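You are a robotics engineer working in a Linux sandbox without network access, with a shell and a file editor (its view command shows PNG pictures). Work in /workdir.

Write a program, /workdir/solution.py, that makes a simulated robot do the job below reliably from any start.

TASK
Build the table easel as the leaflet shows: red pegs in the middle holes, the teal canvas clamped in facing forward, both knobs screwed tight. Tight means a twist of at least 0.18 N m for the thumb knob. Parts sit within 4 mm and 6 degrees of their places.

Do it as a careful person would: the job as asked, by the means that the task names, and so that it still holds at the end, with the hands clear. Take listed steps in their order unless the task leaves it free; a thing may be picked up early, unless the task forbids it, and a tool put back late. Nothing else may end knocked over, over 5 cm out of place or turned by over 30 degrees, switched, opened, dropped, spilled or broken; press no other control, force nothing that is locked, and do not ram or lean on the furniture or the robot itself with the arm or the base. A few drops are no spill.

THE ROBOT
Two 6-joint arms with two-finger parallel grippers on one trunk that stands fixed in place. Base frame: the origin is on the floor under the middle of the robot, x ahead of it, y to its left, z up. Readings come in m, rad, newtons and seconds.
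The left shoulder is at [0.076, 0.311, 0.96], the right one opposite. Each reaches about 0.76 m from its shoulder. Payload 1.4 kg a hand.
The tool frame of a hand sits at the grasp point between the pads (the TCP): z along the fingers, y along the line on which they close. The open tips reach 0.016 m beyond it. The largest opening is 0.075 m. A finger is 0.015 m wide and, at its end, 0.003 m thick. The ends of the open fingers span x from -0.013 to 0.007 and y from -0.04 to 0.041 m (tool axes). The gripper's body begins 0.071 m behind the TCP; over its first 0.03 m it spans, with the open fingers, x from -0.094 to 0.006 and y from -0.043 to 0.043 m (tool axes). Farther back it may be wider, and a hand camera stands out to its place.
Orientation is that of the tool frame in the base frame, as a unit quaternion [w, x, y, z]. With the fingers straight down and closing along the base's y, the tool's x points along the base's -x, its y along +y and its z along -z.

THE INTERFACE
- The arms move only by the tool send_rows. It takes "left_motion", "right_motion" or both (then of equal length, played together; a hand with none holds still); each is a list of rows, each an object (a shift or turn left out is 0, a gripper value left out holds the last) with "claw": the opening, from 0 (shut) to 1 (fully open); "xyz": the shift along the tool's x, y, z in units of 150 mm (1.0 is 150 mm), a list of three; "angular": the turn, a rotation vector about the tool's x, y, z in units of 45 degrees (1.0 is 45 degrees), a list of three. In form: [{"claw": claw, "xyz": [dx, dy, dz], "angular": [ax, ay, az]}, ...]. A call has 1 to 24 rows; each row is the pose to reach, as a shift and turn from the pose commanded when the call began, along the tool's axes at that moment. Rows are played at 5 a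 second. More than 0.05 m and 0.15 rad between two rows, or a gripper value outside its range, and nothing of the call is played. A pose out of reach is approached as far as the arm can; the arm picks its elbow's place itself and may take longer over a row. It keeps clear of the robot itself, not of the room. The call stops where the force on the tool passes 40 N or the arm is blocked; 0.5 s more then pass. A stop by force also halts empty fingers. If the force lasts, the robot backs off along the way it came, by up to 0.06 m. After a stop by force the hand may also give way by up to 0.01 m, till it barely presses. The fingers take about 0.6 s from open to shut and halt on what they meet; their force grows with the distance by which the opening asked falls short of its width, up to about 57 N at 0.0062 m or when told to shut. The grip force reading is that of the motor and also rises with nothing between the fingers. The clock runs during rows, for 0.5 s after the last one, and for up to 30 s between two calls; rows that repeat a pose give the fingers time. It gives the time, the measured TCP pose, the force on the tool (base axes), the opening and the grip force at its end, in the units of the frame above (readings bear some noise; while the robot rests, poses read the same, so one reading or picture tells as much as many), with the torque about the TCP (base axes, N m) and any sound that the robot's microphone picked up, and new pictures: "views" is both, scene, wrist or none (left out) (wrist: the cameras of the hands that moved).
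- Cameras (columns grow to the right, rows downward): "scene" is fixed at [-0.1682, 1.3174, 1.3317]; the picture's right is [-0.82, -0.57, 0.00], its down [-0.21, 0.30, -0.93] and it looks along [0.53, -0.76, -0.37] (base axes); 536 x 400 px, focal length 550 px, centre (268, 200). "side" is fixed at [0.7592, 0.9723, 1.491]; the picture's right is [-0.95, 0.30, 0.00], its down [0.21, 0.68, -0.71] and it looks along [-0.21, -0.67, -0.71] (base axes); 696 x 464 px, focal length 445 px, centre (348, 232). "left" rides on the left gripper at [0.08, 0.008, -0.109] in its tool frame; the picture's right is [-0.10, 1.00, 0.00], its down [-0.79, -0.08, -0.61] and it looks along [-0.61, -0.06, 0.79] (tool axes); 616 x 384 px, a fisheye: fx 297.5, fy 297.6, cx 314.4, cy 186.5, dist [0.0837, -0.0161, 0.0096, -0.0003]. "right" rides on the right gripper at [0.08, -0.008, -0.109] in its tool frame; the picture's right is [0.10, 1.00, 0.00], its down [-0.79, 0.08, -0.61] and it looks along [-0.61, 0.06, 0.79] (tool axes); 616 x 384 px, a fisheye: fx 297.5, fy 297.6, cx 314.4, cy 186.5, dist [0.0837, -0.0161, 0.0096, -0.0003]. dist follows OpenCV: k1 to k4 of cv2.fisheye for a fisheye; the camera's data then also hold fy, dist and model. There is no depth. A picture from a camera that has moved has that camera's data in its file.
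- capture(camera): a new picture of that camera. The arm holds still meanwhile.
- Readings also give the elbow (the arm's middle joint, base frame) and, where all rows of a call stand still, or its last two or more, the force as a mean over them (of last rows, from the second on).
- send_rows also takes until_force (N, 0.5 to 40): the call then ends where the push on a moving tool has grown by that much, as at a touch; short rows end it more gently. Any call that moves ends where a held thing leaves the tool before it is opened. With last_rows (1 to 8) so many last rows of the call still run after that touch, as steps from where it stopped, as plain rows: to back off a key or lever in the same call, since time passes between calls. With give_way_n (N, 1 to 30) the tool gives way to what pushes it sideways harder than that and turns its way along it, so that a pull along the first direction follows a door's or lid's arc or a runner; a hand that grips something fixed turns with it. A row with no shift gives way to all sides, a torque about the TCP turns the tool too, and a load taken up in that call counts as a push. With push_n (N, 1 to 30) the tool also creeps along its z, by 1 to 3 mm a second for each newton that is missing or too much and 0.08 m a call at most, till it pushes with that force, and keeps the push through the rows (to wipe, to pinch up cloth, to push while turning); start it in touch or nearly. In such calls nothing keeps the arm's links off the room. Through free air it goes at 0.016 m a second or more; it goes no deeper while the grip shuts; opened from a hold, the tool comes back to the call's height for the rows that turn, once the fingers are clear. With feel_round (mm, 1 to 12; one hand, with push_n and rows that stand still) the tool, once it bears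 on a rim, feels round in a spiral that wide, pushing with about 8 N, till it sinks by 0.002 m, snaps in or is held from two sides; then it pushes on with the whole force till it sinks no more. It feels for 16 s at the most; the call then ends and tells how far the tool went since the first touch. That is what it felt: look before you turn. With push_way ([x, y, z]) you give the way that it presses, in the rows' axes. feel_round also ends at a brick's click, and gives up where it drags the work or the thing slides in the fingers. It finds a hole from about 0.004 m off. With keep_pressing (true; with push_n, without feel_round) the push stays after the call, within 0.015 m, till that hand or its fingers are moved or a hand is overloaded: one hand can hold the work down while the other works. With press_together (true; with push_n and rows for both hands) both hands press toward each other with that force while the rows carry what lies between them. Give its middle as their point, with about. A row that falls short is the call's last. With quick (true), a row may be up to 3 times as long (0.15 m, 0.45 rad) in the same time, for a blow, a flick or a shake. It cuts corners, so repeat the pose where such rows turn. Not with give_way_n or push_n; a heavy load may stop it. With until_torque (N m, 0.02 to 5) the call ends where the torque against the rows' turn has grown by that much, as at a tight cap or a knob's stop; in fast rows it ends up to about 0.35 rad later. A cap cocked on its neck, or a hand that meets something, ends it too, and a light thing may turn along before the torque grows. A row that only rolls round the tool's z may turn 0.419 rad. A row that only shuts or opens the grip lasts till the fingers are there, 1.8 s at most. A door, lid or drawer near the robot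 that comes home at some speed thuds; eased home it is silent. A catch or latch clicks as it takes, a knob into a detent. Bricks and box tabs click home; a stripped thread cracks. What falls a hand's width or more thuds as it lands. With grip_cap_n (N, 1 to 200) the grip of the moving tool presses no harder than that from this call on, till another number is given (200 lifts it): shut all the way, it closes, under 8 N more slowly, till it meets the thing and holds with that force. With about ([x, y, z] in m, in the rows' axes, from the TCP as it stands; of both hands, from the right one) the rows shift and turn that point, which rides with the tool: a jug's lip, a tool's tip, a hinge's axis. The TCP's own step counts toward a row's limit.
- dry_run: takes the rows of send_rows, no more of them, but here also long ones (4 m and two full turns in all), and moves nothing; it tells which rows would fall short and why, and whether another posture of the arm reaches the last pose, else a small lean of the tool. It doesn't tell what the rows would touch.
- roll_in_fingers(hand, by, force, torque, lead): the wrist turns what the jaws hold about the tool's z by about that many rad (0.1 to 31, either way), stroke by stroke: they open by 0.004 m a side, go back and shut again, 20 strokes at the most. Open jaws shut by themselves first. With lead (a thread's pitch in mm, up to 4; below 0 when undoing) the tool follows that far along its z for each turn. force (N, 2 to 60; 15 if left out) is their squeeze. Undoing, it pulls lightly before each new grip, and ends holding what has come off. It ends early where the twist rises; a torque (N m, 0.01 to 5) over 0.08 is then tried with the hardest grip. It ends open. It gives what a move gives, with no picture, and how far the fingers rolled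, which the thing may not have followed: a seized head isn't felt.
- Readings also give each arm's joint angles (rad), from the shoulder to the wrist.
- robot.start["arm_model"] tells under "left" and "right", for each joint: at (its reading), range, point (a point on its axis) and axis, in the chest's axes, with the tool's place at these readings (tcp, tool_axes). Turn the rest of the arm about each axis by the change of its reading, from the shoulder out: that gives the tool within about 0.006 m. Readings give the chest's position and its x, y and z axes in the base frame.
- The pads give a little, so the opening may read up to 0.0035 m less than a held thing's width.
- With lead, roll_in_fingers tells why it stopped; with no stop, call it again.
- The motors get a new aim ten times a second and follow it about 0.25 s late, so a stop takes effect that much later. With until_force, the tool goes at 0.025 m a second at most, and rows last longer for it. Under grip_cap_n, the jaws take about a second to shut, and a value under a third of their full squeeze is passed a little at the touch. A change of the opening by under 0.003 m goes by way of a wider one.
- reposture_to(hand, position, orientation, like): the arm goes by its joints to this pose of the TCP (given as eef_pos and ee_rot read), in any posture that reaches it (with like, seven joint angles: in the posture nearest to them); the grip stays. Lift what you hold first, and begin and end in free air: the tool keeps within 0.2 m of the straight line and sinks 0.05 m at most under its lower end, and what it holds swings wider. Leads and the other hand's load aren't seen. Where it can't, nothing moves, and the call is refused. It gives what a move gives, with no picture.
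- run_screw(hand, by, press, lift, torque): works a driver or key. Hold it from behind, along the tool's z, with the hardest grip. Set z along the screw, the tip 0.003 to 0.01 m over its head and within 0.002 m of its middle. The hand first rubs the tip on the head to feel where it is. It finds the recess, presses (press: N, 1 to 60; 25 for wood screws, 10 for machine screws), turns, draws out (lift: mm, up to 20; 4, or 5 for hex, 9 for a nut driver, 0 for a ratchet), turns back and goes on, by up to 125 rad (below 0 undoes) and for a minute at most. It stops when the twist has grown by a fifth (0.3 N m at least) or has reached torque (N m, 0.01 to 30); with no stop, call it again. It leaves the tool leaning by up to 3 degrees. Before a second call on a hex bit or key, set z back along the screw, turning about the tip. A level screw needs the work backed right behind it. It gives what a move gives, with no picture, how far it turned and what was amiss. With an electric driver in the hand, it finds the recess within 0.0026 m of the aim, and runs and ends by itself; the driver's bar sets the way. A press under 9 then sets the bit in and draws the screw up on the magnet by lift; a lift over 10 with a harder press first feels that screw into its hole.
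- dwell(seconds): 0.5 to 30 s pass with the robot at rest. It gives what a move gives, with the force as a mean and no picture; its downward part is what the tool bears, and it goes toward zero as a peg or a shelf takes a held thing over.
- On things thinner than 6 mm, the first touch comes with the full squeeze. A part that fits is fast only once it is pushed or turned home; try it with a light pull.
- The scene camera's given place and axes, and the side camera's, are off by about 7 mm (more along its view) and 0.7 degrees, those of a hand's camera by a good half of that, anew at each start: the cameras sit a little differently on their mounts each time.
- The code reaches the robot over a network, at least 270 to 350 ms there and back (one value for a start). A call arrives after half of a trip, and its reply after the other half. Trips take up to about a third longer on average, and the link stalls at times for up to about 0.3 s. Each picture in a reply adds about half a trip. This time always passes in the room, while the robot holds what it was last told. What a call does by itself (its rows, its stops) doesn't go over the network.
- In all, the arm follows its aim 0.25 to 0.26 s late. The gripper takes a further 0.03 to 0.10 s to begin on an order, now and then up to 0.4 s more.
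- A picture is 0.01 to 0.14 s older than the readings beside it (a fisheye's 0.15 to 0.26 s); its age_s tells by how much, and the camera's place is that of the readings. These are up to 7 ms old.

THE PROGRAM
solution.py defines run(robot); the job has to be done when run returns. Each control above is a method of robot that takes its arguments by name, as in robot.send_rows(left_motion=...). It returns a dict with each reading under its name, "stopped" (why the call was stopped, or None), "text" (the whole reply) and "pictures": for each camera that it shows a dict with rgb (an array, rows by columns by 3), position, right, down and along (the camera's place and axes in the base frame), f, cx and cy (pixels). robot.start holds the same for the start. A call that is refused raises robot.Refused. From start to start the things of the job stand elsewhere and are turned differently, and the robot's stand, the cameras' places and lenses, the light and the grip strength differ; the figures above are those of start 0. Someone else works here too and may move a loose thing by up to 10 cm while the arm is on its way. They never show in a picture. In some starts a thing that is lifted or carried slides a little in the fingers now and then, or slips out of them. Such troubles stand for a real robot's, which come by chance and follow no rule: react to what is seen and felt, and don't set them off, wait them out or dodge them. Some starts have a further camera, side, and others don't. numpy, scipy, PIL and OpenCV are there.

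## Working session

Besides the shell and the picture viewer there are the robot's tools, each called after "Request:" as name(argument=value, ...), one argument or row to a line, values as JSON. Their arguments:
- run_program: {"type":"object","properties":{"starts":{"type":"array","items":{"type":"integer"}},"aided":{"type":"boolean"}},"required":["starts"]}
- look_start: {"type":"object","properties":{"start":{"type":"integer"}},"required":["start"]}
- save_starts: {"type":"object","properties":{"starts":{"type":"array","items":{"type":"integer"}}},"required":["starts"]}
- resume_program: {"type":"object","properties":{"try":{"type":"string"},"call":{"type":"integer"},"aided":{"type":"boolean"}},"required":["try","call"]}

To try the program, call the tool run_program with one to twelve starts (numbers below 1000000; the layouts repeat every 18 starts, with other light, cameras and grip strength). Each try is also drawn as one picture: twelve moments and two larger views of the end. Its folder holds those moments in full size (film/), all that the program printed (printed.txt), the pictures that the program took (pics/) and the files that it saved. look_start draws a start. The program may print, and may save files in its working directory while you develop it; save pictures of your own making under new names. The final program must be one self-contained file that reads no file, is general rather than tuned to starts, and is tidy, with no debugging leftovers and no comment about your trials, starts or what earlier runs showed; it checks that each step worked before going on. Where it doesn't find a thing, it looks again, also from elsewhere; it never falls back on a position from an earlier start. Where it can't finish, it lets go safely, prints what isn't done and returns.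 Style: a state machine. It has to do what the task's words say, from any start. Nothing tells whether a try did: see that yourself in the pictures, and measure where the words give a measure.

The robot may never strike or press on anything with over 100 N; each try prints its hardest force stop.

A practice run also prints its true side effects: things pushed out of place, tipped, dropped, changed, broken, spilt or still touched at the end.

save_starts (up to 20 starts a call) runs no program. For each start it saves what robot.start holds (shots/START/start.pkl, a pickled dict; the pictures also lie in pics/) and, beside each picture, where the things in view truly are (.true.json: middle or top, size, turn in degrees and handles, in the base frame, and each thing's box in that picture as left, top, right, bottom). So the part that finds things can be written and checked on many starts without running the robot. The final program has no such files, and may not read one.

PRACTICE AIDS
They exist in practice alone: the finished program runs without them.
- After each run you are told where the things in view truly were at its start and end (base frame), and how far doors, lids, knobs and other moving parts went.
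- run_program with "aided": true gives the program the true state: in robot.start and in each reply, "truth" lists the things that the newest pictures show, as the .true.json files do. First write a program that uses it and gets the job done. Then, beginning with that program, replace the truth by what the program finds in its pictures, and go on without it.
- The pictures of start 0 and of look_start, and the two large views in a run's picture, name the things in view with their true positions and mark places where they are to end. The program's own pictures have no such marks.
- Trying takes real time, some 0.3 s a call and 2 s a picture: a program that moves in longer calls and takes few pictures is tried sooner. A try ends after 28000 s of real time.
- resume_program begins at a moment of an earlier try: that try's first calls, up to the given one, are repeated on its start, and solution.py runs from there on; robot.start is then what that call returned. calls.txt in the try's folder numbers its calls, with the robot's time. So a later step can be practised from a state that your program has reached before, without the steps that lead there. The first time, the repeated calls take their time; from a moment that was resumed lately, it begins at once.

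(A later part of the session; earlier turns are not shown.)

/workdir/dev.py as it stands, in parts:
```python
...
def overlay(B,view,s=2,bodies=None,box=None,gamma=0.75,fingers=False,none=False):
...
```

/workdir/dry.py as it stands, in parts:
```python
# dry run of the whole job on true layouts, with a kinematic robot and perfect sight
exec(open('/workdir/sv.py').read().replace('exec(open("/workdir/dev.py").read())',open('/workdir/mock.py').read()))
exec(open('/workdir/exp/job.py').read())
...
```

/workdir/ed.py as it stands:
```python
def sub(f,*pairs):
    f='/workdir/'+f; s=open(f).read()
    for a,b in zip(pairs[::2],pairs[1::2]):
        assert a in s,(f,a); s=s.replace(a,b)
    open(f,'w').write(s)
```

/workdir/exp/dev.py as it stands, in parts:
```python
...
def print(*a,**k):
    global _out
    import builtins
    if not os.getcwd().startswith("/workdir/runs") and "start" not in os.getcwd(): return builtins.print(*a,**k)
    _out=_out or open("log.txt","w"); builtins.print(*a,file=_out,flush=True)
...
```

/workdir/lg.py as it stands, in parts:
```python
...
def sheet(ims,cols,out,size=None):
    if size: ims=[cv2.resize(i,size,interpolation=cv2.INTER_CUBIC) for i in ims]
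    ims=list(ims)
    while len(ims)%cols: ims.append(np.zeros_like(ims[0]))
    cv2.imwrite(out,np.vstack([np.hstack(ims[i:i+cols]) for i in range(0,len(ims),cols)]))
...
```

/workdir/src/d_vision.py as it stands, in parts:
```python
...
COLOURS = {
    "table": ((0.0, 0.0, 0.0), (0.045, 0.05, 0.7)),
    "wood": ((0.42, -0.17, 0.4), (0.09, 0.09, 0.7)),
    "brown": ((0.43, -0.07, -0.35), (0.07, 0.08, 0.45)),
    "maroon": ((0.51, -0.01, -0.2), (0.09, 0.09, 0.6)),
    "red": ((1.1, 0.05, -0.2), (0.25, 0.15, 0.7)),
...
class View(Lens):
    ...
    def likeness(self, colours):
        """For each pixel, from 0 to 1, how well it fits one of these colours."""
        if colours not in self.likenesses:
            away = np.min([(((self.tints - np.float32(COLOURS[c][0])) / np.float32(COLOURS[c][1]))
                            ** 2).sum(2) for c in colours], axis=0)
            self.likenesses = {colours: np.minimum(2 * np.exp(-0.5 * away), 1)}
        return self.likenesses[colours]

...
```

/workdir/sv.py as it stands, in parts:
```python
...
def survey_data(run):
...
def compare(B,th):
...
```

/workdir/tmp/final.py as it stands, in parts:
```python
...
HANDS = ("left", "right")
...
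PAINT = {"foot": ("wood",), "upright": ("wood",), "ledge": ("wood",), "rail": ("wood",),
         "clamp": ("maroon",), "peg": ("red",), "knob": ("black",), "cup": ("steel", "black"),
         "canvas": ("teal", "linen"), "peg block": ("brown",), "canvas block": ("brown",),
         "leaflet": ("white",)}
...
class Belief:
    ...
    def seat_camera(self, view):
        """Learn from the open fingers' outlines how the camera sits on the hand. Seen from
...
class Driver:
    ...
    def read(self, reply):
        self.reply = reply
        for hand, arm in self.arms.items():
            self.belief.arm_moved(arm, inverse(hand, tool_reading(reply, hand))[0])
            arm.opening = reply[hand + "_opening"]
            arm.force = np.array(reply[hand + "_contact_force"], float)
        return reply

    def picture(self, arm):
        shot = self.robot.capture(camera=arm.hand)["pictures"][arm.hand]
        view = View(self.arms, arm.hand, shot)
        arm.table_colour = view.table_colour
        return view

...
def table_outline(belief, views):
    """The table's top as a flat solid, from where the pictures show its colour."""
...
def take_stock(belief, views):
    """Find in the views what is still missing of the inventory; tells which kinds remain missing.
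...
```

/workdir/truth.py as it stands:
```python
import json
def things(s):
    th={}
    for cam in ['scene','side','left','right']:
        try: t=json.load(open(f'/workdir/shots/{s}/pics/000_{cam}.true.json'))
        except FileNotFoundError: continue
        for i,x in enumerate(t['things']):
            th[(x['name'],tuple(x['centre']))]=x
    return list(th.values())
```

```bash
cd /workdir && cat dev.py; grep -v "cand\|teal" runs/025_start148/log.txt | cut -c1-200 | head -60; ls runs/025_start148 | head -30
```

```text
# offline helpers that work with the real modules
import sys; sys.path.insert(0,'/workdir/src')
from lg import *
import glob,os
import re
for _f in sorted(glob.glob('/workdir/src/*.py')): exec(compile(re.sub(r'^from [a-z]_\w+ import \*','',open(_f).read(),flags=re.M),_f,'exec'))
from truth import things
import time
import time as _time
KIND={'easel foot':'foot','easel upright':'upright','stop peg':'peg','palette cup':'cup','easel ledge':'ledge','teal canvas':'canvas','canvas clamp':'clamp','head rail':'rail','thumb knob':'knob','peg block':'peg block','canvas block':'canvas block','easel leaflet':'leaflet'}
def true_pose(x):
    c=x['centre'];y=rad(x['yaw']);k=KIND[x['name']]
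    if k=='upright': return flat(c[0],c[1],0.747,y)@turn(EX,-np.pi/2)@shift(0,0,-0.1335)
    if k=='peg': return flat(*c,y)@turn(EX,PEGSIGN*rad(x['tilt']))@shift(0,0,0.002)
    return flat(c[0],c[1],x['foot_top_z'][0],y)
PEGSIGN=-1
def pic(p): return {**p,'rgb':img(p)[:,:,::-1]} if 'png' in p else p
def overlay(B,view,s=2,bodies=None,box=None,gamma=0.75,fingers=False,none=False):
    im=cv2.resize((255*(view.image[:,:,::-1]/255).clip(0,1)**gamma).astype(np.uint8),None,fx=s,fy=s,interpolation=cv2.INTER_CUBIC)
    C=B.camera(view); eye=C[:3,3]
    items=[(b.shape,b.pose,B.scenery(view,b)) for b in (bodies or B.bodies)]
    if none: items=[]
    if fingers: items+=[(sh,T,[]) for sh,T in B.arms[view.hand].gripper()]
    for sh,T,oth in items:
        k,P,_,_=sh.edges_seen_from(apply(inv(T),eye)); P=P[~sh.hides(apply(inv(T),eye),sh.points[k],-0.0003)]; P=apply(T,P); P=P[~hidden(eye,P,oth,0)]
        Pc=apply(inv(C),P); Pc=Pc[Pc[:,2]>0.01]
        for u in (view.project(Pc)+.5)*s-.5:
            if 0<=u[0]<im.shape[1]-1 and 0<=u[1]<im.shape[0]-1: cv2.circle(im,(int(round(u[0])),int(round(u[1]))),1 if s>2.5 else 0,(255,255,0),-1)
    if box: im=im[int(box[1]*s):int(box[3]*s),int(box[0]*s):int(box[2]*s)]
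    return im
def start_belief(r):
    B=Belief({h:inv(meas(r,h))@camera_pose(r['pictures'][h]) for h in HANDS})
    for h in HANDS: B.arms[h].q=inverse(h,meas(r,h))[0]
    return B
def view_of(B,h,p):
    a=B.arms[h]; v=View(B.arms,h,pic(p)); a.table_colour=v.table_colour; return v
exec(open('/workdir/exp/dev.py').read())
import functools
@functools.lru_cache(3)
def looks(run):
    """(call index, hand, picture, belief after the look)"""
    out=[]; last=None
    for name,kw,r in load(run):
        if name=='capture': last=(kw['camera'],r['pictures'][kw['camera']])
        if name=='note' and kw['what']=='state' and last: out.append((r[0],*last,r[1])); last=None
    return out
def scene_at(item):
    n,h,p,st=item; B=thaw(st); return B,view_of(B,h,p)
def film(run,calls,s=1.25,cols=2,out='tmp/a.png',box=None,raw=False):
    ims=[]
    for it in looks(run):
        if it[0] in calls:
            B,v=scene_at(it); bx=box[it[0]] if isinstance(box,dict) else box
            im=np.ascontiguousarray(overlay(B,v,s,box=bx,none=raw))
            cv2.putText(im,'%d %s'%(it[0],it[1]),(5,20),0,0.6,(0,255,255),2); ims.append(im)
    sheet(ims,cols,out)
def closeups(runs,kind,point,size=0.03,n=6,px=300,out='tmp/a.png',cols=6,cond=None,lines=True,gamma=0.75):
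    """the nearest unhidden views of a point of a part, as virtual pinhole crops"""
    C_=[]
    for run in runs:
        for it in looks(run):
            B=thaw(it[3]); a=B.arms[it[1]]; v=a.lens; C=a.tool()@a.camera_in_tool()
            for b in B.all(kind):
                P=apply(b.pose,point); c=apply(inv(C),P)
                if c[2]<0.02 or not v.inside(v.project(c),25) or hidden(C[:3,3],P[None],[(o.shape,o.pose) for o in B.bodies if o is not b],0.003)[0]: continue
                d=unit(apply(inv(b.pose),C[:3,3])-point)
                if cond and not cond(b,d): continue
                C_.append((norm(c),d,run,it,B.bodies.index(b)))
    C_.sort(key=lambda x:x[0]); ch=[]
    for c in C_:
        if all(norm(c[1]-o[1])>0.2 for o in ch): ch.append(c)
    ims=[]
    for dist,d,run,it,k in ch[:n]:
        B,v=scene_at(it); b=B.bodies[k]; C=B.camera(v); eye=C[:3,3]; P=apply(b.pose,point)
        F=frame(eye,P-eye,-b.pose[:3,2] if abs(d[2])<0.9 else b.pose[:3,1]); u=(np.arange(px)-px/2+.5)/px*size
        G=np.dstack([*np.meshgrid(u,u),np.full((px,px),dist)])
        im=sample(np.array(pic(it[2])['rgb'],np.float32),v.project(apply(inv(C)@F,G)),cv2.INTER_LANCZOS4); im=np.ascontiguousarray((255*(im[:,:,::-1]/255).clip(0,1)**gamma).astype(np.uint8))
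        if lines:
            kk,Q,_,_=b.shape.edges_seen_from(apply(inv(b.pose),eye)); Q=Q[~b.shape.hides(apply(inv(b.pose),eye),b.shape.points[kk],-0.0003)]; Q=apply(inv(F)@b.pose,Q)
            for x,y in Q[:,:2]/Q[:,2:]*dist/size*px+px/2: cv2.circle(im,(int(x),int(y)),1,(255,255,0),-1)
        cv2.putText(im,'%s %d d%.0f'%(run[5:],it[0],dist*1e3),(3,12),0,0.4,(0,255,255)); ims.append(im)
    sheet(ims,cols,out)
Arm.recent={}
def jobs(run): return [r for name,kw,r in load(run) if name=='note' and kw['what']=='job']
def job_at(run,call,state=None):
    it=[j for j in jobs(run) if j[0]==call and state in (None,j[1])][-1]; return thaw(it[2])
def job_from(B):
    J=Job.__new__(Job); J.hands=Hands.__new__(Hands); J.belief=J.hands.belief=B; J.planner=J.hands.planner=Planner(B); J.arms=J.hands.arms=B.arms
    J.steps=leaflet_steps(); J.places=sum(J.steps,[]); J.place=J.places[0]; J.count=collections.Counter(); J.shunned=[]; J.keep_out=[]; J.obstacle=None; return J
== SURVEY upright 0 call 0 t 0 cpu 1
  look l 28 cla 0.82/68
  look l 30 
  look r 34 
  look l 38 foo 0.76/112 upr 0.50/40 cla 0.71/121
  look r 43 foo 0.75/184 upr 0.00/39 cla 0.99/85
  look l 47 
  look r 50 
  look r 52 cla 0.60/50
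  look r 54 foo 0.84/160 led 0.30/45 upr 0.00/10 upr 0.00/10 cla 0.96/63
  look l 59 foo 0.86/156 led 0.05/38 cla 0.98/103
  look l 61 upr 0.00/11
  look l 63 upr 0.00/20 peg 0.31/21 kno 0.34/35
  look r 68 foo 0.75/67 lea 0.55/147 cla 0.06/4 cup 0.40/6 peg 0.90/30 kno 0.80/35
  look r 70 foo 0.62/48 lea 0.71/162 cla 0.81/65
  look l 74 foo 0.64/108 lea 0.56/58 led 0.50/40 upr 0.24/64 upr 0.09/50
Trouble while trying to find all things on the table: not found: canvas block, canvas
   at survey:3383
== RECOVER upright 0 call 74 t 237 cpu 49
== CHOOSE upright 0 call 74 t 237 cpu 49
== SURVEY upright 0 call 74 t 237 cpu 49
  look l 77 rai 0.80/79
  look l 80 foo 0.68/87 lea 0.89/131 upr 0.91/83
  look l 82 foo 0.67/200 lea 0.66/40 upr 0.69/157
  look r 85 
  look r 87 foo 0.83/28 lea 0.79/168 upr 0.58/18 cla 0.51/30
  look r 89 foo 0.51/112 lea 0.24/26 can 0.85/60 can 0.79/61 cla 0.79/125 rai 0.87/105 peg 0.95/20 kno 0.91/36
  look l 92 foo 0.58/103 lea 0.49/99 upr 0.86/52 upr 0.81/93 can 0.28/14 can 0.77/45
  look l 95 peg 0.14/72 cup 0.34/10 peg 0.92/30
  look l 98 foo 0.85/148 lea 0.89/72 upr 0.60/139 upr 0.74/99 can 0.53/41 can 0.76/33
  look r 101 foo 0.69/129 lea 0.60/85 can 0.82/54 can 0.77/45 cla 0.75/110 peg 0.98/28
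  look r 103 foo 0.78/107 lea 0.76/147 upr 0.41/17 can 0.99/34
  look l 107 lea 0.92/35 can 0.35/42 can 0.74/61 cla 0.81/72
  look r 110 foo 0.71/64 lea 0.64/69 can 0.80/69 can 0.72/49 cla 0.57/52 cup 0.76/23
Trouble while trying to find all things on the table: not found: ledge
   at survey:3383
== RECOVER upright 0 call 110 t 391 cpu 103
== CHOOSE upright 0 call 110 t 391 cpu 103
== SURVEY upright 0 call 110 t 391 cpu 103
  look l 113 foo 0.50/115 lea 0.64/69 upr 0.89/154
  look l 115 foo 0.88/6 lea 0.75/49 upr 0.99/82
  look l 118 foo 0.86/151 lea 0.65/41 can 0.47/39 can 0.75/34 cla 0.72/96
  look r 122 foo 0.73/121 lea 0.60/112 can 0.95/28 cla 0.87/108 peg 0.90/30 kno 0.68/32
  look r 124 foo 0.68/15 lea 0.63/93 can 0.95/84 can 0.83/80 cla 0.96/9 cup 1.00/29 kno 0.69/34
  look r 126 lea 0.48/80 can 0.93/94 can 0.96/82 cup 1.00/27 peg 0.98/30 kno 0.67/24
  look r 128 foo 0.75/119 lea 0.51/177 upr 0.72/6 can 0.94/19 can 0.85/21
  look r 130 foo 0.61/22 lea 0.60/163 can 0.94/65 can 0.85/99
  look l 134 lea 0.62/118 upr 0.48/26 upr 0.74/60 can 0.36/14
  look r 138 foo 0.83/47 lea 0.52/108 can 0.98/56 can 0.70/71 cla 0.77/142
  look r 140 foo 0.65/72 lea 0.37/187 upr 0.41/17 upr 0.55/22
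Trouble while trying to find all things on the table: not found: ledge
   at survey:3383
== RECOVER upright 0 call 140 t 516 cpu 156
== CHOOSE upright 0 call 140 t 516 cpu 156
== SURVEY upright 0 call 140 t 516 cpu 156
  look r 142 foo 0.83/102 lea 0.59/95 can 0.94/90 can 0.81/63 cla 0.87/97
  look r 144 foo 0.92/48 lea 0.72/77 can 0.91/79 can 0.93/74 cup 1.00/12
  look r 146 foo 0.80/13 lea 0.78/90 can 0.95/81 can 0.79/59 cup 0.95/27
  look r 148 foo 0.78/121 lea 0.69/108 can 0.97/31 can 0.88/46 cla 0.94/122 rai 0.92/91
  look l 153 foo 0.78/21 lea 0.70/46 cla 0.89/68 peg 0.49/90 cup 0.53/4 peg 0.92/28 kno 0.34/36
calls.txt
film
film.png
log.pkl
log.txt
log_0148.pkl
log_0283.pkl
pics
printed.txt
solution.py
```

```bash
cd /workdir && export OMP_NUM_THREADS=1 OPENBLAS_NUM_THREADS=1; cat > tmp/e1.py <<'E'
exec(open('/workdir/sv.py').read())
B,V,th,st=survey_data('025_start148')
for x in th: print(x['name'],x['centre'],x['yaw'])
ims=[]
for i,v in enumerate(V):
    im=np.ascontiguousarray(overlay(B,v,0.8,none=True)); cv2.putText(im,'%d %s'%(i,v.hand),(5,20),0,0.6,(0,255,255),2); ims.append(im)
sheet(ims,3,'tmp/a.png')
E
PYTHONPATH=$PYTHONPATH:/workdir python3 tmp/e1.py; cat tmp/dry4.txt | cut -c1-200 | tail -40
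```

```text
easel foot [0.361, 0.294, 0.769] -89.0
easel upright [0.358, 0.444, 0.747] -92.0
stop peg [0.441, -0.023, 0.747] -157.0
palette cup [0.665, 0.0, 0.754] 77.0
easel upright [0.382, 0.509, 0.747] -95.0
stop peg [0.647, -0.088, 0.747] 105.0
palette cup [0.37, 0.019, 0.754] -110.0
easel ledge [0.416, 0.681, 0.75] -115.0
teal canvas [0.637, 0.159, 0.797] -91.0
canvas clamp [0.434, 0.114, 0.749] -9.0
head rail [0.266, -0.023, 0.746] 84.0
thumb knob [0.516, 0.029, 0.75] -47.0
thumb knob [0.366, -0.092, 0.75] -59.0
canvas block [0.637, 0.159, 0.753] -91.0
peg block [0.462, -0.125, 0.753] -90.0
easel leaflet [0.643, 0.53, 0.873] -91.0
== CHOOSE upright 1 call 42 t 121 cpu 130
== FETCH upright 1 call 42 t 121 cpu 130
  fetch upright 0.91 False
  take upright 1.03 left 19 skew 0 [ 228.1  470.5  747.0]
   route None 6.0 s [  12.2   13.3]
Trouble while trying to pick up the next part: no clear way for the left arm
   at travel:281 < go:118 < grip:175 < pick:207 < pick:285 < take:264 < fetch:314
== RECOVER upright 1 call 44 t 129 cpu 136
== CHOOSE upright 1 call 44 t 129 cpu 136
== FETCH upright 1 call 44 t 129 cpu 136
  fetch upright 0.91 False
  take upright 1.01 left 21 skew 0 [ 228.9  464.5  747.0]
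   route None 5.4 s [  12.2   14.0]
Trouble while trying to pick up the next part: no clear way for the left arm
   at travel:281 < go:118 < grip:175 < pick:207 < pick:285 < take:264 < fetch:314
== RECOVER upright 1 call 44 t 129 cpu 142
== CHOOSE upright 1 call 44 t 129 cpu 142
== FETCH upright 1 call 44 t 129 cpu 142
  fetch upright 0.91 False
  take upright 1.01 left 23 skew 0 [ 229.4  463.5  747.0]
   route None 6.0 s [  12.2   14.1]
Trouble while trying to pick up the next part: no clear way for the left arm
   at travel:281 < go:118 < grip:175 < pick:207 < pick:285 < take:264 < fetch:314
== RECOVER upright 1 call 44 t 129 cpu 148
== CHOOSE upright 1 call 44 t 129 cpu 148
== FETCH upright 1 call 44 t 129 cpu 148
  fetch upright 0.91 False
  take upright 1.04 left 7 skew 0 [ 227.4  465.3  747.0]
   route None 6.2 s [  12.2   14.0]
Trouble while trying to pick up the next part: no clear way for the left arm
   at travel:281 < go:118 < grip:175 < pick:207 < pick:285 < take:264 < fetch:314
== RECOVER upright 1 call 44 t 129 cpu 155
== CHOOSE upright 1 call 44 t 129 cpu 155
== FETCH upright 1 call 44 t 129 cpu 155
  fetch upright 0.91 False
  take upright 1.04 left 9 skew 0 [ 228.1  466.4  747.0]
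   route None 6.1 s [  12.2   14.7]
Trouble while trying to pick up the next part: no clear way for the left arm
   at travel:281 < go:118 < grip:175 < pick:207 < pick:285 < take:264 < fetch:314
== RECOVER upright 1 call 44 t 129 cpu 161
```

View /workdir/tmp/a.png

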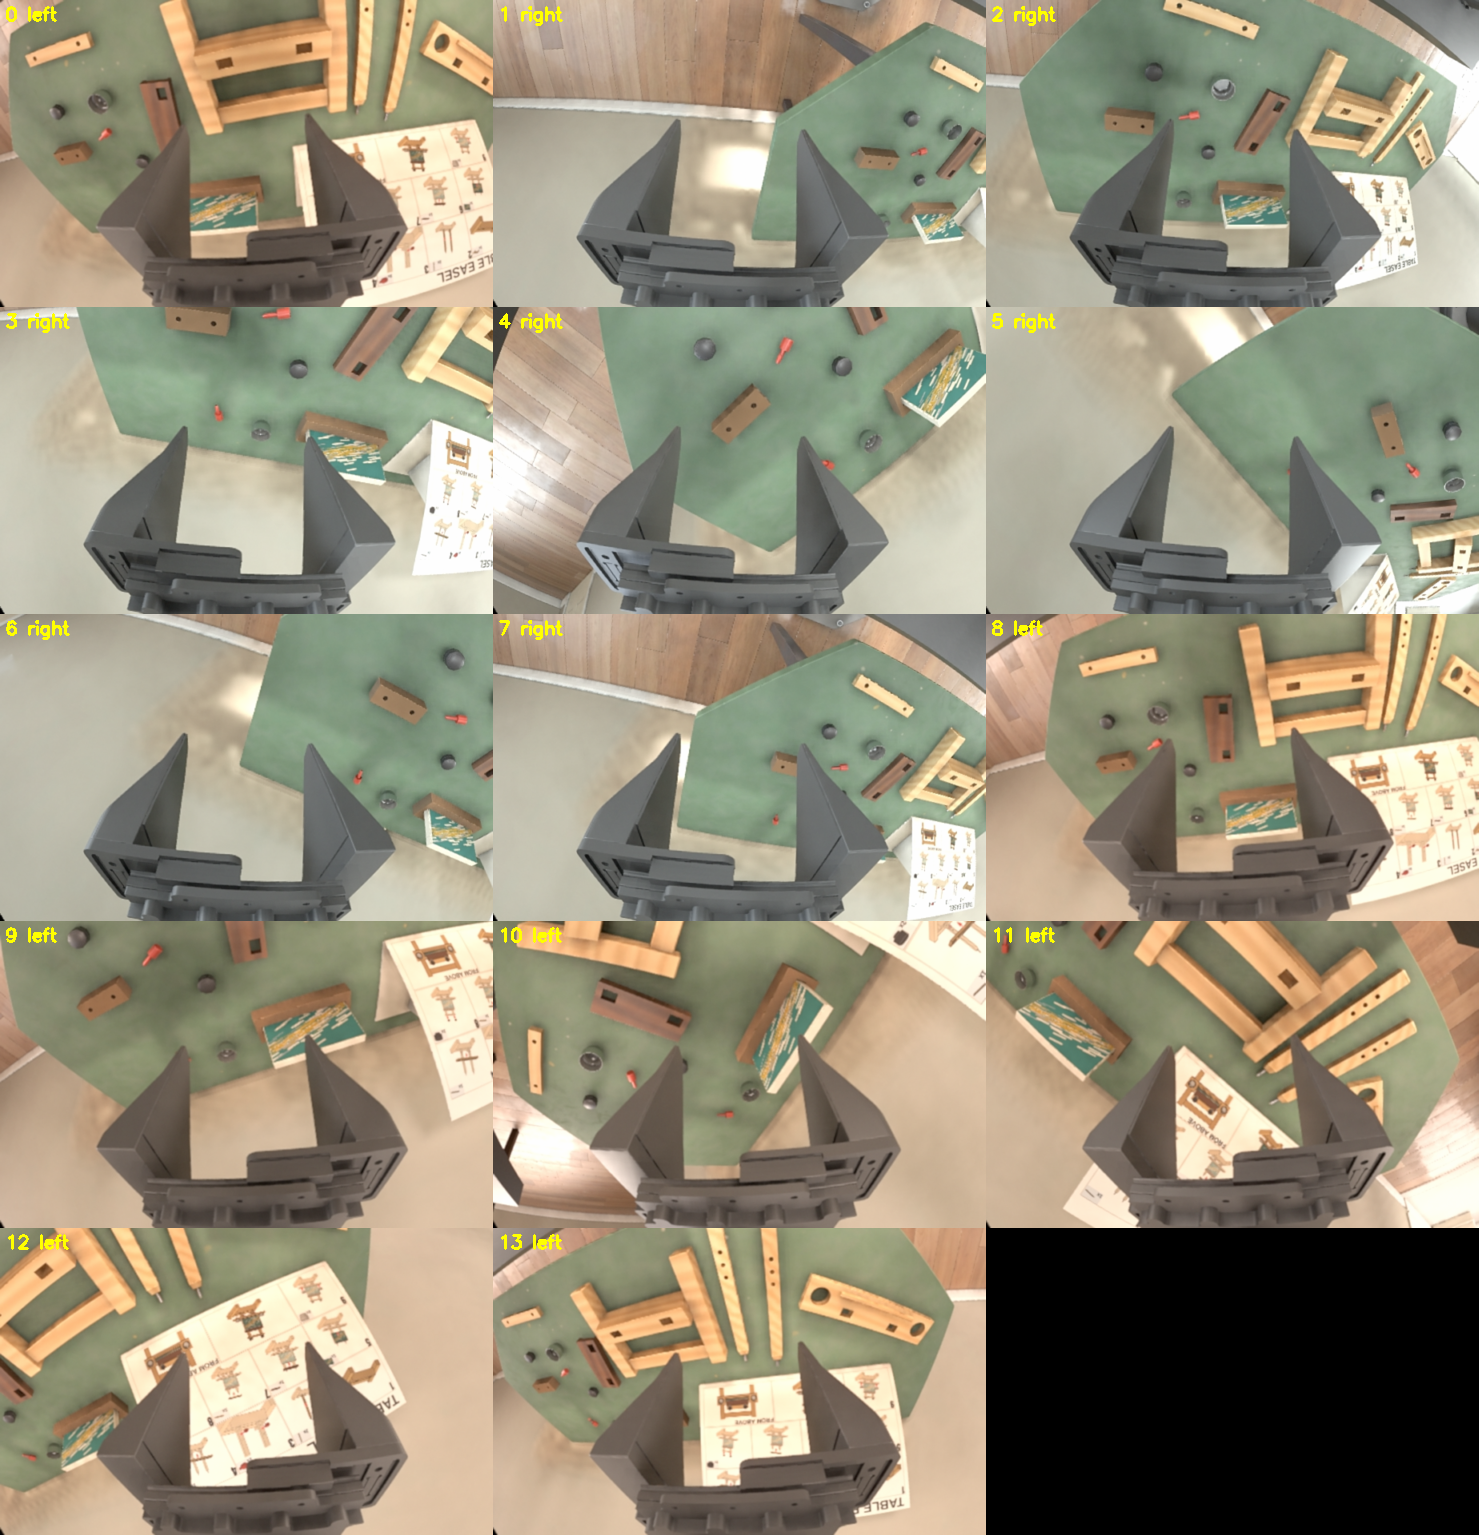

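```bash
cd /workdir && export OMP_NUM_THREADS=1 OPENBLAS_NUM_THREADS=1; sed -n 1,110p src/d_vision.py; cat > tmp/e2.py <<'E'
exec(open('/workdir/sv.py').read())
B,V,th,st=survey_data('025_start148')
for v in V: print(v.hand, v.table_colour)
for v in V[:2]: B.seat_camera(v)
t=table_outline(B,V); print(t.corners[:len(t.corners)//2,:2].round(2))
ims=[]
for i,v in enumerate(V):
    im=np.dstack([v.likeness(('white',)) if 'white' in COLOURS else 0*v.likeness(('table',)),v.likeness(('table',)),v.likeness(PAINT['ledge'])]); im=np.ascontiguousarray(cv2.resize((im*255).astype(np.uint8),None,fx=.7,fy=.7)); cv2.putText(im,'%d %s'%(i,v.hand),(5,20),0,0.6,(0,255,255),2); ims.append(im)
sheet(ims,3,'tmp/a.png')
E
PYTHONPATH=$PYTHONPATH:/workdir python3 tmp/e2.py
```

```text
from c_parts import *

# ---------------------------------------------------------------- pictures

# Colours as log(red / green), log(blue / green) and log(brightness), all against the table's:
# the middle and the spread of each.
COLOURS = {
    "table": ((0.0, 0.0, 0.0), (0.045, 0.05, 0.7)),
    "wood": ((0.42, -0.17, 0.4), (0.09, 0.09, 0.7)),
    "brown": ((0.43, -0.07, -0.35), (0.07, 0.08, 0.45)),
    "maroon": ((0.51, -0.01, -0.2), (0.09, 0.09, 0.6)),
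    "red": ((1.1, 0.05, -0.2), (0.25, 0.15, 0.7)),
    "black": ((0.19, 0.18, -0.75), (0.08, 0.09, 0.5)),
    "steel": ((0.17, 0.15, -0.1), (0.08, 0.09, 1.0)),
    "teal": ((-0.55, 0.12, -0.1), (0.25, 0.12, 0.6)),
    "linen": ((0.26, 0.05, 0.3), (0.07, 0.08, 0.6)),
    "white": ((0.24, 0.15, 0.7), (0.08, 0.09, 0.35)),
}
USUAL_TABLE_COLOUR = vec(-0.2, -0.2, 5.5)


class Lens:
    """How a hand's fisheye camera maps the room onto its pixels."""

    def __init__(self, picture):
        self.focal = vec(picture["f"], picture.get("fy", picture["f"]))
        self.centre, self.bend = vec(picture["cx"], picture["cy"]), np.array(picture["dist"], float)
        self.size = vec(*np.shape(picture["rgb"])[1::-1])

    def project(self, points):
        """Pixels of points that are given in the camera's frame."""
        off_axis = np.hypot(points[..., 0], points[..., 1]) + 1e-12
        t = np.minimum(np.arctan2(off_axis, points[..., 2]), 1.6)
        k, t2 = self.bend, t * t
        scale = t * (1 + t2 * (k[0] + t2 * (k[1] + t2 * (k[2] + t2 * k[3])))) / off_axis
        return self.centre + self.focal * points[..., :2] * scale[..., None]

    def inside(self, pixels, border=3):
        return ((pixels > border) & (pixels < self.size - 1 - border)).all(-1)


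class View(Lens):
    """A picture of a hand's camera, with what the robot read when it was taken."""

    def __init__(self, arms, hand, picture):
        super().__init__(picture)
        self.hand, table_colour = hand, arms[hand].table_colour
        self.postures = {side: (arm.q, arm.opening) for side, arm in arms.items()}
        self.q = inverse(hand, camera_pose(picture) @ inv(arms[hand].mount))[0]
        self.image = cv2.GaussianBlur(np.array(picture["rgb"], np.float32), (0, 0), 0.6)
        red, green, blue = np.moveaxis(cv2.GaussianBlur(self.image, (0, 0), 0.5) + 4, 2, 0)
        tints = np.log(np.dstack([red / green, blue / green, red + green + blue]))
        table = (np.abs(tints[..., :2] - table_colour[:2]).max(2) < 0.13) & (tints[..., 0] < -0.05)
        self.table_colour = np.median(tints[table], 0) if table.mean() > 0.03 else table_colour
        self.tints = tints - np.float32(self.table_colour)
        self.likenesses = {}

    def hands(self, belief):
        """Both hands as they stood when the picture was taken, as (shape, pose)."""
        return [part for side, (q, opening) in self.postures.items()
                for part in hand_shapes(opening, belief.arms[side].tool(self.q if side == self.hand else q))]

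    def likeness(self, colours):
        """For each pixel, from 0 to 1, how well it fits one of these colours."""
        if colours not in self.likenesses:
            away = np.min([(((self.tints - np.float32(COLOURS[c][0])) / np.float32(COLOURS[c][1]))
                            ** 2).sum(2) for c in colours], axis=0)
            self.likenesses = {colours: np.minimum(2 * np.exp(-0.5 * away), 1)}
        return self.likenesses[colours]

    def edge_peaks(self, pixels, normals, reach, colours, inner, outer):
        """Along each normal, the likeliest edges within reach: their offsets and their scores.
        inner and outer tell whether the side before it has these colours and the side beyond
        it others."""
        steps = np.arange(-reach - 3, reach + 3.01, 0.5)
        line = pixels[:, None] + steps[:, None] * normals[:, None]
        across = normals[:, None, ::-1] * vec(-1, 1)
        before, middle, after = (sample(self.image, line + k * across, cv2.INTER_CUBIC)
                                 for k in (-1.2, 0, 1.2))
        profile = (before + middle + after) / 3
        slope = np.linalg.norm(profile[:, 6:-4] - profile[:, 4:-6], axis=2)
        askew = np.linalg.norm(after - before, axis=2)[:, 5:-5] / 2.4
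        strength = (slope - askew) / (profile[:, 5:-5].mean(2) + 30)
        like = sample(self.likeness(colours), line)
        score = np.clip((strength - 0.02) / 0.09, 0, 1)
        score *= 1 - inner[:, None] * 0.85 * (1 - np.maximum(like[:, :-10], like[:, 2:-8]))
        score *= 1 - outer[:, None] * 0.7 * np.minimum(like[:, 10:], like[:, 8:-2])
        a, b, c = slope[:, :-2], slope[:, 1:-1], slope[:, 2:]
        score = np.where((b >= a) & (b > c) & self.inside(line[:, 6:-6], 1), score[:, 1:-1], 0)
        offset = steps[6:-6] + np.clip(0.25 * (a - c) / np.minimum(a - 2 * b + c, -1e-9), -0.5, 0.5)
        best = np.argsort(-score, axis=1)[:, :2 + int(reach / 6)]
        return np.take_along_axis(offset, best, 1), np.take_along_axis(score, best, 1)


def sample(image, pixels, how=cv2.INTER_LINEAR):
    return cv2.remap(image, pixels.astype(np.float32), None, how, borderMode=cv2.BORDER_REPLICATE)


def camera_pose(picture):
    u, _, vt = np.linalg.svd(np.column_stack([picture[k] for k in ("right", "down", "along")]))
    return pose(u @ vt, picture["position"])


def hidden(eye, points, placed, grown):
    """Which points lie behind one of the placed shapes, given as (shape, pose)."""
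    result = np.zeros(len(points), bool)
    rays = points - eye
    lengths = (rays ** 2).sum(1)
    for shape, T in placed:
        toward = apply(T, shape.middle) - eye
left [  -0.2   -0.2    5.5]
right [  -0.2   -0.2    5.8]
right [  -0.2   -0.2    5.8]
right [  -0.2   -0.2    5.9]
right [  -0.2   -0.2    5.9]
right [  -0.2   -0.2    5.8]
right [  -0.2   -0.2    5.9]
right [  -0.2   -0.2    5.9]
left [  -0.2   -0.2    5.5]
left [  -0.2   -0.2    5.5]
left [  -0.2   -0.2    5.5]
left [  -0.2   -0.2    5.5]
left [  -0.2   -0.2    5.5]
left [  -0.2   -0.2    5.5]
[[   0.2    0.4]
 [   0.2   -0.1]
 [   0.2   -0.1]
 [   0.2   -0.1]
 [   0.3   -0.2]
 [   0.4   -0.3]
 [   0.8   -0.3]
 [   0.8   -0.3]
 [   0.8   -0.3]
 [   0.8    0.1]
 [   0.7    0.3]
 [   0.7    0.3]
 [   0.5    0.4]
 [   0.5    0.4]
 [   0.5    0.4]
 [   0.5    0.4]
 [   0.2    0.4]
 [   0.2    0.4]]
```

View /workdir/tmp/a.png

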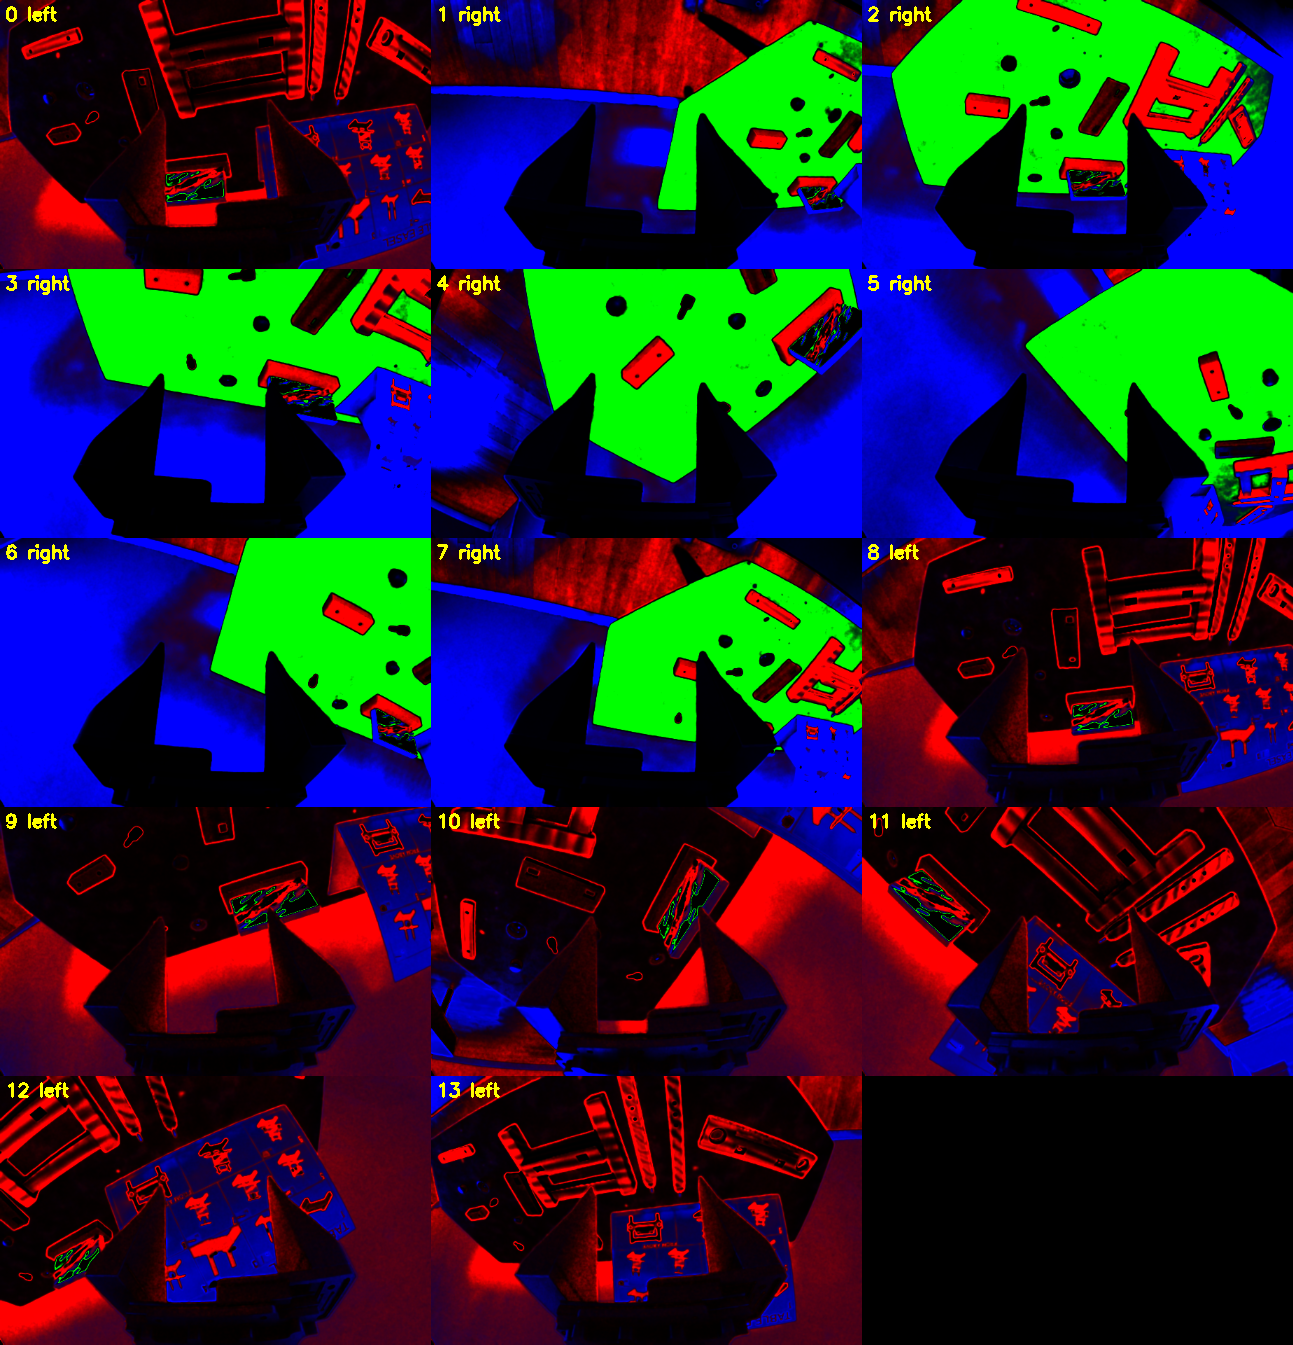

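```bash
cd /workdir && export OMP_NUM_THREADS=1 OPENBLAS_NUM_THREADS=1; ls runs/025_start148/pics | head -8; ls runs | wc -l; ls shots | wc -l; ls runs/019*/pics | head; grep -n "table_colour\|USUAL_TABLE" src/*.py; cat > tmp/e3.py <<'E'
import glob,cv2,numpy as np
from scipy import ndimage
fs=sorted(glob.glob('/workdir/shots/*/pics/*_left.png')+glob.glob('/workdir/shots/*/pics/*_right.png'))
for r in sorted(glob.glob('/workdir/runs/*')):
    for h in ('left','right'):
        g=sorted(glob.glob(r+'/pics/*_%s.png'%h))
        fs+=g[:1]
print(len(fs)); out=[]
for f in fs:
    im=cv2.GaussianBlur(cv2.imread(f)[:,:,::-1].astype(np.float32),(0,0),0.8)+4
    t=np.log(np.dstack([im[...,0]/im[...,1],im[...,2]/im[...,1]])).reshape(-1,2)
    H,ex,ey=np.histogram2d(t[:,0],t[:,1],100,[(-.6,.4),(-.6,.4)]); H=ndimage.gaussian_filter(H,2)/len(t)
    pk=np.argwhere((H==ndimage.maximum_filter(H,5))&(H>0.0004))
    P=[(ex[i]+.005,ey[j]+.005,H[i,j]) for i,j in pk]; P.sort(key=lambda p:p[0]+p[1])
    out.append((f,P))
T=np.array([P[0] for f,P in out]); N=np.array([P[1] for f,P in out if len(P)>1])
np.set_printoptions(precision=3,suppress=True)
for name,A in (('table',T),('next',N)):
    print(name); print(np.percentile(np.c_[A,A[:,0]+A[:,1],A[:,0]-A[:,1]],[0,2,10,50,90,98,100],axis=0))
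for f,P in out:
    if P[0][0]>-0.08 or P[0][0]+P[0][1]>-0.27: print(f,np.array(P[:3]).tolist())
E
python3 tmp/e3.py
```

```text
000_left.json
000_left.png
000_right.json
000_right.png
000_scene.json
000_scene.png
000_side.json
000_side.png
103
18
src/d_vision.py:19:USUAL_TABLE_COLOUR = vec(-0.2, -0.2, 5.5)
src/d_vision.py:47:        self.hand, table_colour = hand, arms[hand].table_colour
src/d_vision.py:53:        table = (np.abs(tints[..., :2] - table_colour[:2]).max(2) < 0.13) & (tints[..., 0] < -0.05)
src/d_vision.py:54:        self.table_colour = np.median(tints[table], 0) if table.mean() > 0.03 else table_colour
src/d_vision.py:55:        self.tints = tints - np.float32(self.table_colour)
src/e_belief.py:64:        self.table_colour = USUAL_TABLE_COLOUR
src/f_motion.py:196:        arm.table_colour = view.table_colour
68
table
[[-0.295 -0.315  0.002 -0.46  -0.17 ]
 [-0.242 -0.285  0.002 -0.45  -0.073]
 [-0.225 -0.255  0.002 -0.43  -0.04 ]
 [-0.185 -0.225  0.005 -0.4    0.045]
 [-0.145 -0.185  0.007 -0.35   0.11 ]
 [-0.065 -0.138  0.008 -0.34   0.21 ]
 [-0.035 -0.125  0.009 -0.32   0.28 ]]
next
[[ 0.015 -0.455  0.    -0.2    0.1  ]
 [ 0.018 -0.432  0.    -0.19   0.123]
 [ 0.062 -0.425  0.    -0.17   0.177]
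 [ 0.225 -0.37   0.001 -0.135  0.605]
 [ 0.265 -0.115  0.006 -0.04   0.68 ]
 [ 0.308 -0.088  0.007 -0.013  0.733]
 [ 0.355 -0.075  0.007 -0.01   0.81 ]]
/workdir/runs/025_start144/pics/000_left.png [[-0.054999999999999945, -0.285, 0.004880073139901892], [0.3550000000000001, -0.45499999999999996, 0.0006968274225997353], [0.21500000000000008, -0.21499999999999997, 0.0021360907129364527]]
/workdir/runs/025_start148/pics/000_left.png [[-0.03499999999999993, -0.31499999999999995, 0.0055518812515785824], [0.07500000000000007, -0.19499999999999995, 0.0012149491596591317], [0.395, -0.495, 0.0010413178125393766]]ls: cannot access 'runs/019*/pics': No such file or directory
```

```bash
cd /workdir && export OMP_NUM_THREADS=1 OPENBLAS_NUM_THREADS=1; cat > tmp/ed1.py <<'E'
from ed import sub
sub('src/d_vision.py',
"""        self.hand, table_colour = hand, arms[hand].table_colour
""","""        self.hand = hand
""",
"""        table = (np.abs(tints[..., :2] - table_colour[:2]).max(2) < 0.13) & (tints[..., 0] < -0.05)
        self.table_colour = np.median(tints[table], 0) if table.mean() > 0.03 else table_colour
""","""        self.table_colour = table_colour(tints, arms[hand].table_colour)
""",
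'''class Lens:
''','''def table_colour(tints, expected):
    """The table's colour in a picture. Cameras differ more in warmth than in greenness."""
    for warmth in (0.4, 0.16):
        red, blue = np.moveaxis(tints[::2, ::2, :2] - expected[:2], 2, 0)
        table = (np.abs(red + blue) < 0.14) & (np.abs(red - blue) < warmth)
        if table.mean() > 0.03:
            expected = np.median(tints[::2, ::2][table], 0)
    return expected


class Lens:
''')
E
PYTHONPATH=$PYTHONPATH:/workdir python3 tmp/ed1.py; cat > tmp/e4.py <<'E'
exec(open('/workdir/sv.py').read())
import builtins
np.set_printoptions(precision=3,suppress=True,formatter=None)
for run in sys.argv[1:]:
    B,V,th,st=survey_data(run)
    for h in HANDS:
        A=np.array([v.table_colour for v in V if v.hand==h]); builtins.print(run,h,A.min(0),A.max(0))
    for v in V[:2]: B.seat_camera(v)
    print=lambda *a,**k:None
    miss=take_stock(B,V); builtins.print(miss, compare(B,th))
E
PYTHONPATH=$PYTHONPATH:/workdir python3 tmp/e4.py 025_start148 025_start144 025_start142 025_start143 025_start145 025_start146 > tmp/o1.txt & PYTHONPATH=$PYTHONPATH:/workdir python3 tmp/e4.py 025_start147 025_start151 025_start153 025_start155 025_start157 025_start158 > tmp/o2.txt; wait; cat tmp/o1.txt tmp/o2.txt
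```

```text
025_start148 left [-0.038 -0.324  5.701] [-0.025 -0.309  5.834]
025_start148 right [-0.205 -0.227  5.777] [-0.199 -0.215  5.91 ]
[] foo 0/0 upr 23/180 <<<< peg 2/2 cup 8/0 upr 2/1 peg 4/1 cup 2/0 led 2/0 can 1/0 cla 1/0 rai 3/1 kno 3/0 kno 3/0 can 2/0 peg 4/180 <<<< lea 5/3
025_start144 left [-0.055 -0.282  5.357] [-0.047 -0.274  5.478]
025_start144 right [-0.141 -0.252  5.449] [-0.136 -0.245  5.601]
[] foo 0/0 upr 2/0 peg 1/3 cup 4/0 upr 2/0 peg 5/0 cup 2/0 led 2/1 can 2/0 cla 3/0 rai 4/0 kno 7/0 kno 4/0 peg 4/180 <<<< can 2/0 lea 3/2
025_start142 left [-0.153 -0.202  5.401] [-0.138 -0.192  5.594]
025_start142 right [-0.204 -0.175  5.429] [-0.197 -0.163  5.608]
[] foo 0/0 upr 1/0 peg 3/0 cup 5/0 upr 1/0 peg 4/1 cup 6/0 led 0/1 can 2/0 cla 3/0 rai 4/0 kno 4/0 kno 3/0 can 3/1 peg 5/180 <<<< lea 3/2
025_start143 left [-0.164 -0.241  5.195] [-0.141 -0.231  5.343]
025_start143 right [-0.151 -0.221  5.385] [-0.137 -0.213  5.48 ]
[] foo 0/0 upr 1/0 peg 4/1 cup 3/0 upr 1/1 peg 5/1 cup 6/0 led 1/0 can 2/0 cla 2/0 rai 3/0 kno 4/0 kno 4/0 peg 4/180 <<<< can 3/0 lea 3/2
025_start145 left [-0.191 -0.232  5.627] [-0.178 -0.221  5.806]
025_start145 right [-0.156 -0.256  5.51 ] [-0.148 -0.246  5.668]
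[] foo 0/0 upr 2/0 peg 3/0 cup 3/0 upr 1/0 peg 4/1 cup 6/0 led 0/1 can 3/0 cla 3/0 rai 2/0 kno 1/0 kno 3/0 peg 4/180 <<<< can 3/0 lea 3/2
025_start146 left [-0.174 -0.244  5.412] [-0.156 -0.234  5.574]
025_start146 right [-0.167 -0.215  5.687] [-0.162 -0.207  5.798]
[] foo 0/0 upr 1/0 peg 4/1 cup 2/0 upr 1/0 peg 5/1 cup 5/0 led 1/0 can 4/0 cla 2/0 rai 4/0 kno 5/0 kno 6/0 can 4/0 peg 5/180 <<<< lea 3/2
025_start147 left [-0.114 -0.241  5.615] [-0.104 -0.229  5.795]
025_start147 right [-0.162 -0.206  5.613] [-0.157 -0.194  5.78 ]
[] foo 0/0 upr 3/0 peg 5/2 cup 9/0 upr 3/0 peg 6/1 cup 5/0 led 3/0 can 2/1 cla 3/0 rai 5/0 kno 4/0 kno 5/0 can 2/1 peg 5/179 <<<< lea 2/2
025_start151 left [-0.185 -0.223  5.453] [-0.169 -0.214  5.597]
025_start151 right [-0.207 -0.224  5.541] [-0.195 -0.216  5.624]
[] foo 0/0 upr 1/0 peg 4/2 cup 5/0 upr 2/0 peg 5/2 cup 8/0 led 3/0 can 1/1 cla 2/1 rai 3/0 kno 2/0 kno 4/0 peg 4/179 <<<< can 1/1 lea 3/2
025_start153 left [-0.178 -0.233  5.52 ] [-0.16  -0.224  5.678]
025_start153 right [-0.205 -0.205  5.525] [-0.195 -0.197  5.652]
[] foo 0/0 upr 1/1 peg 4/1 cup 4/0 upr 2/1 peg 5/1 cup 4/0 led 3/1 can 3/0 cla 3/1 rai 3/0 kno 5/0 kno 3/0 can 3/0 peg 5/179 <<<< lea 4/2
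025_start155 left [-0.197 -0.217  5.575] [-0.183 -0.201  5.681]
025_start155 right [-0.193 -0.212  5.346] [-0.186 -0.205  5.475]
[] foo 0/0 upr 2/0 peg 2/6 cup 2/0 upr 3/0 peg 3/2 cup 8/0 led 3/0 can 2/1 cla 1/0 rai 2/1 kno 2/0 kno 1/0 peg 2/0 can 2/1 lea 1/2
025_start157 left [-0.173 -0.251  5.444] [-0.157 -0.244  5.565]
025_start157 right [-0.185 -0.236  5.608] [-0.177 -0.227  5.754]
[] foo 0/0 upr 2/0 peg 3/1 cup 4/0 upr 1/1 peg 3/1 cup 3/0 led 3/1 can 2/0 cla 2/1 rai 2/0 kno 4/0 kno 3/0 peg 3/180 <<<< can 2/0 lea 2/2
025_start158 left [-0.18  -0.278  5.377] [-0.166 -0.261  5.688]
025_start158 right [-0.232 -0.227  5.424] [-0.224 -0.215  5.519]
[] foo 0/0 upr 4/0 peg 3/1 cup 4/0 upr 5/0 peg 4/0 cup 6/0 led 6/1 can 1/0 cla 1/0 rai 2/0 kno 3/0 kno 1/0 peg 3/180 <<<< can 1/0 lea 2/2
```

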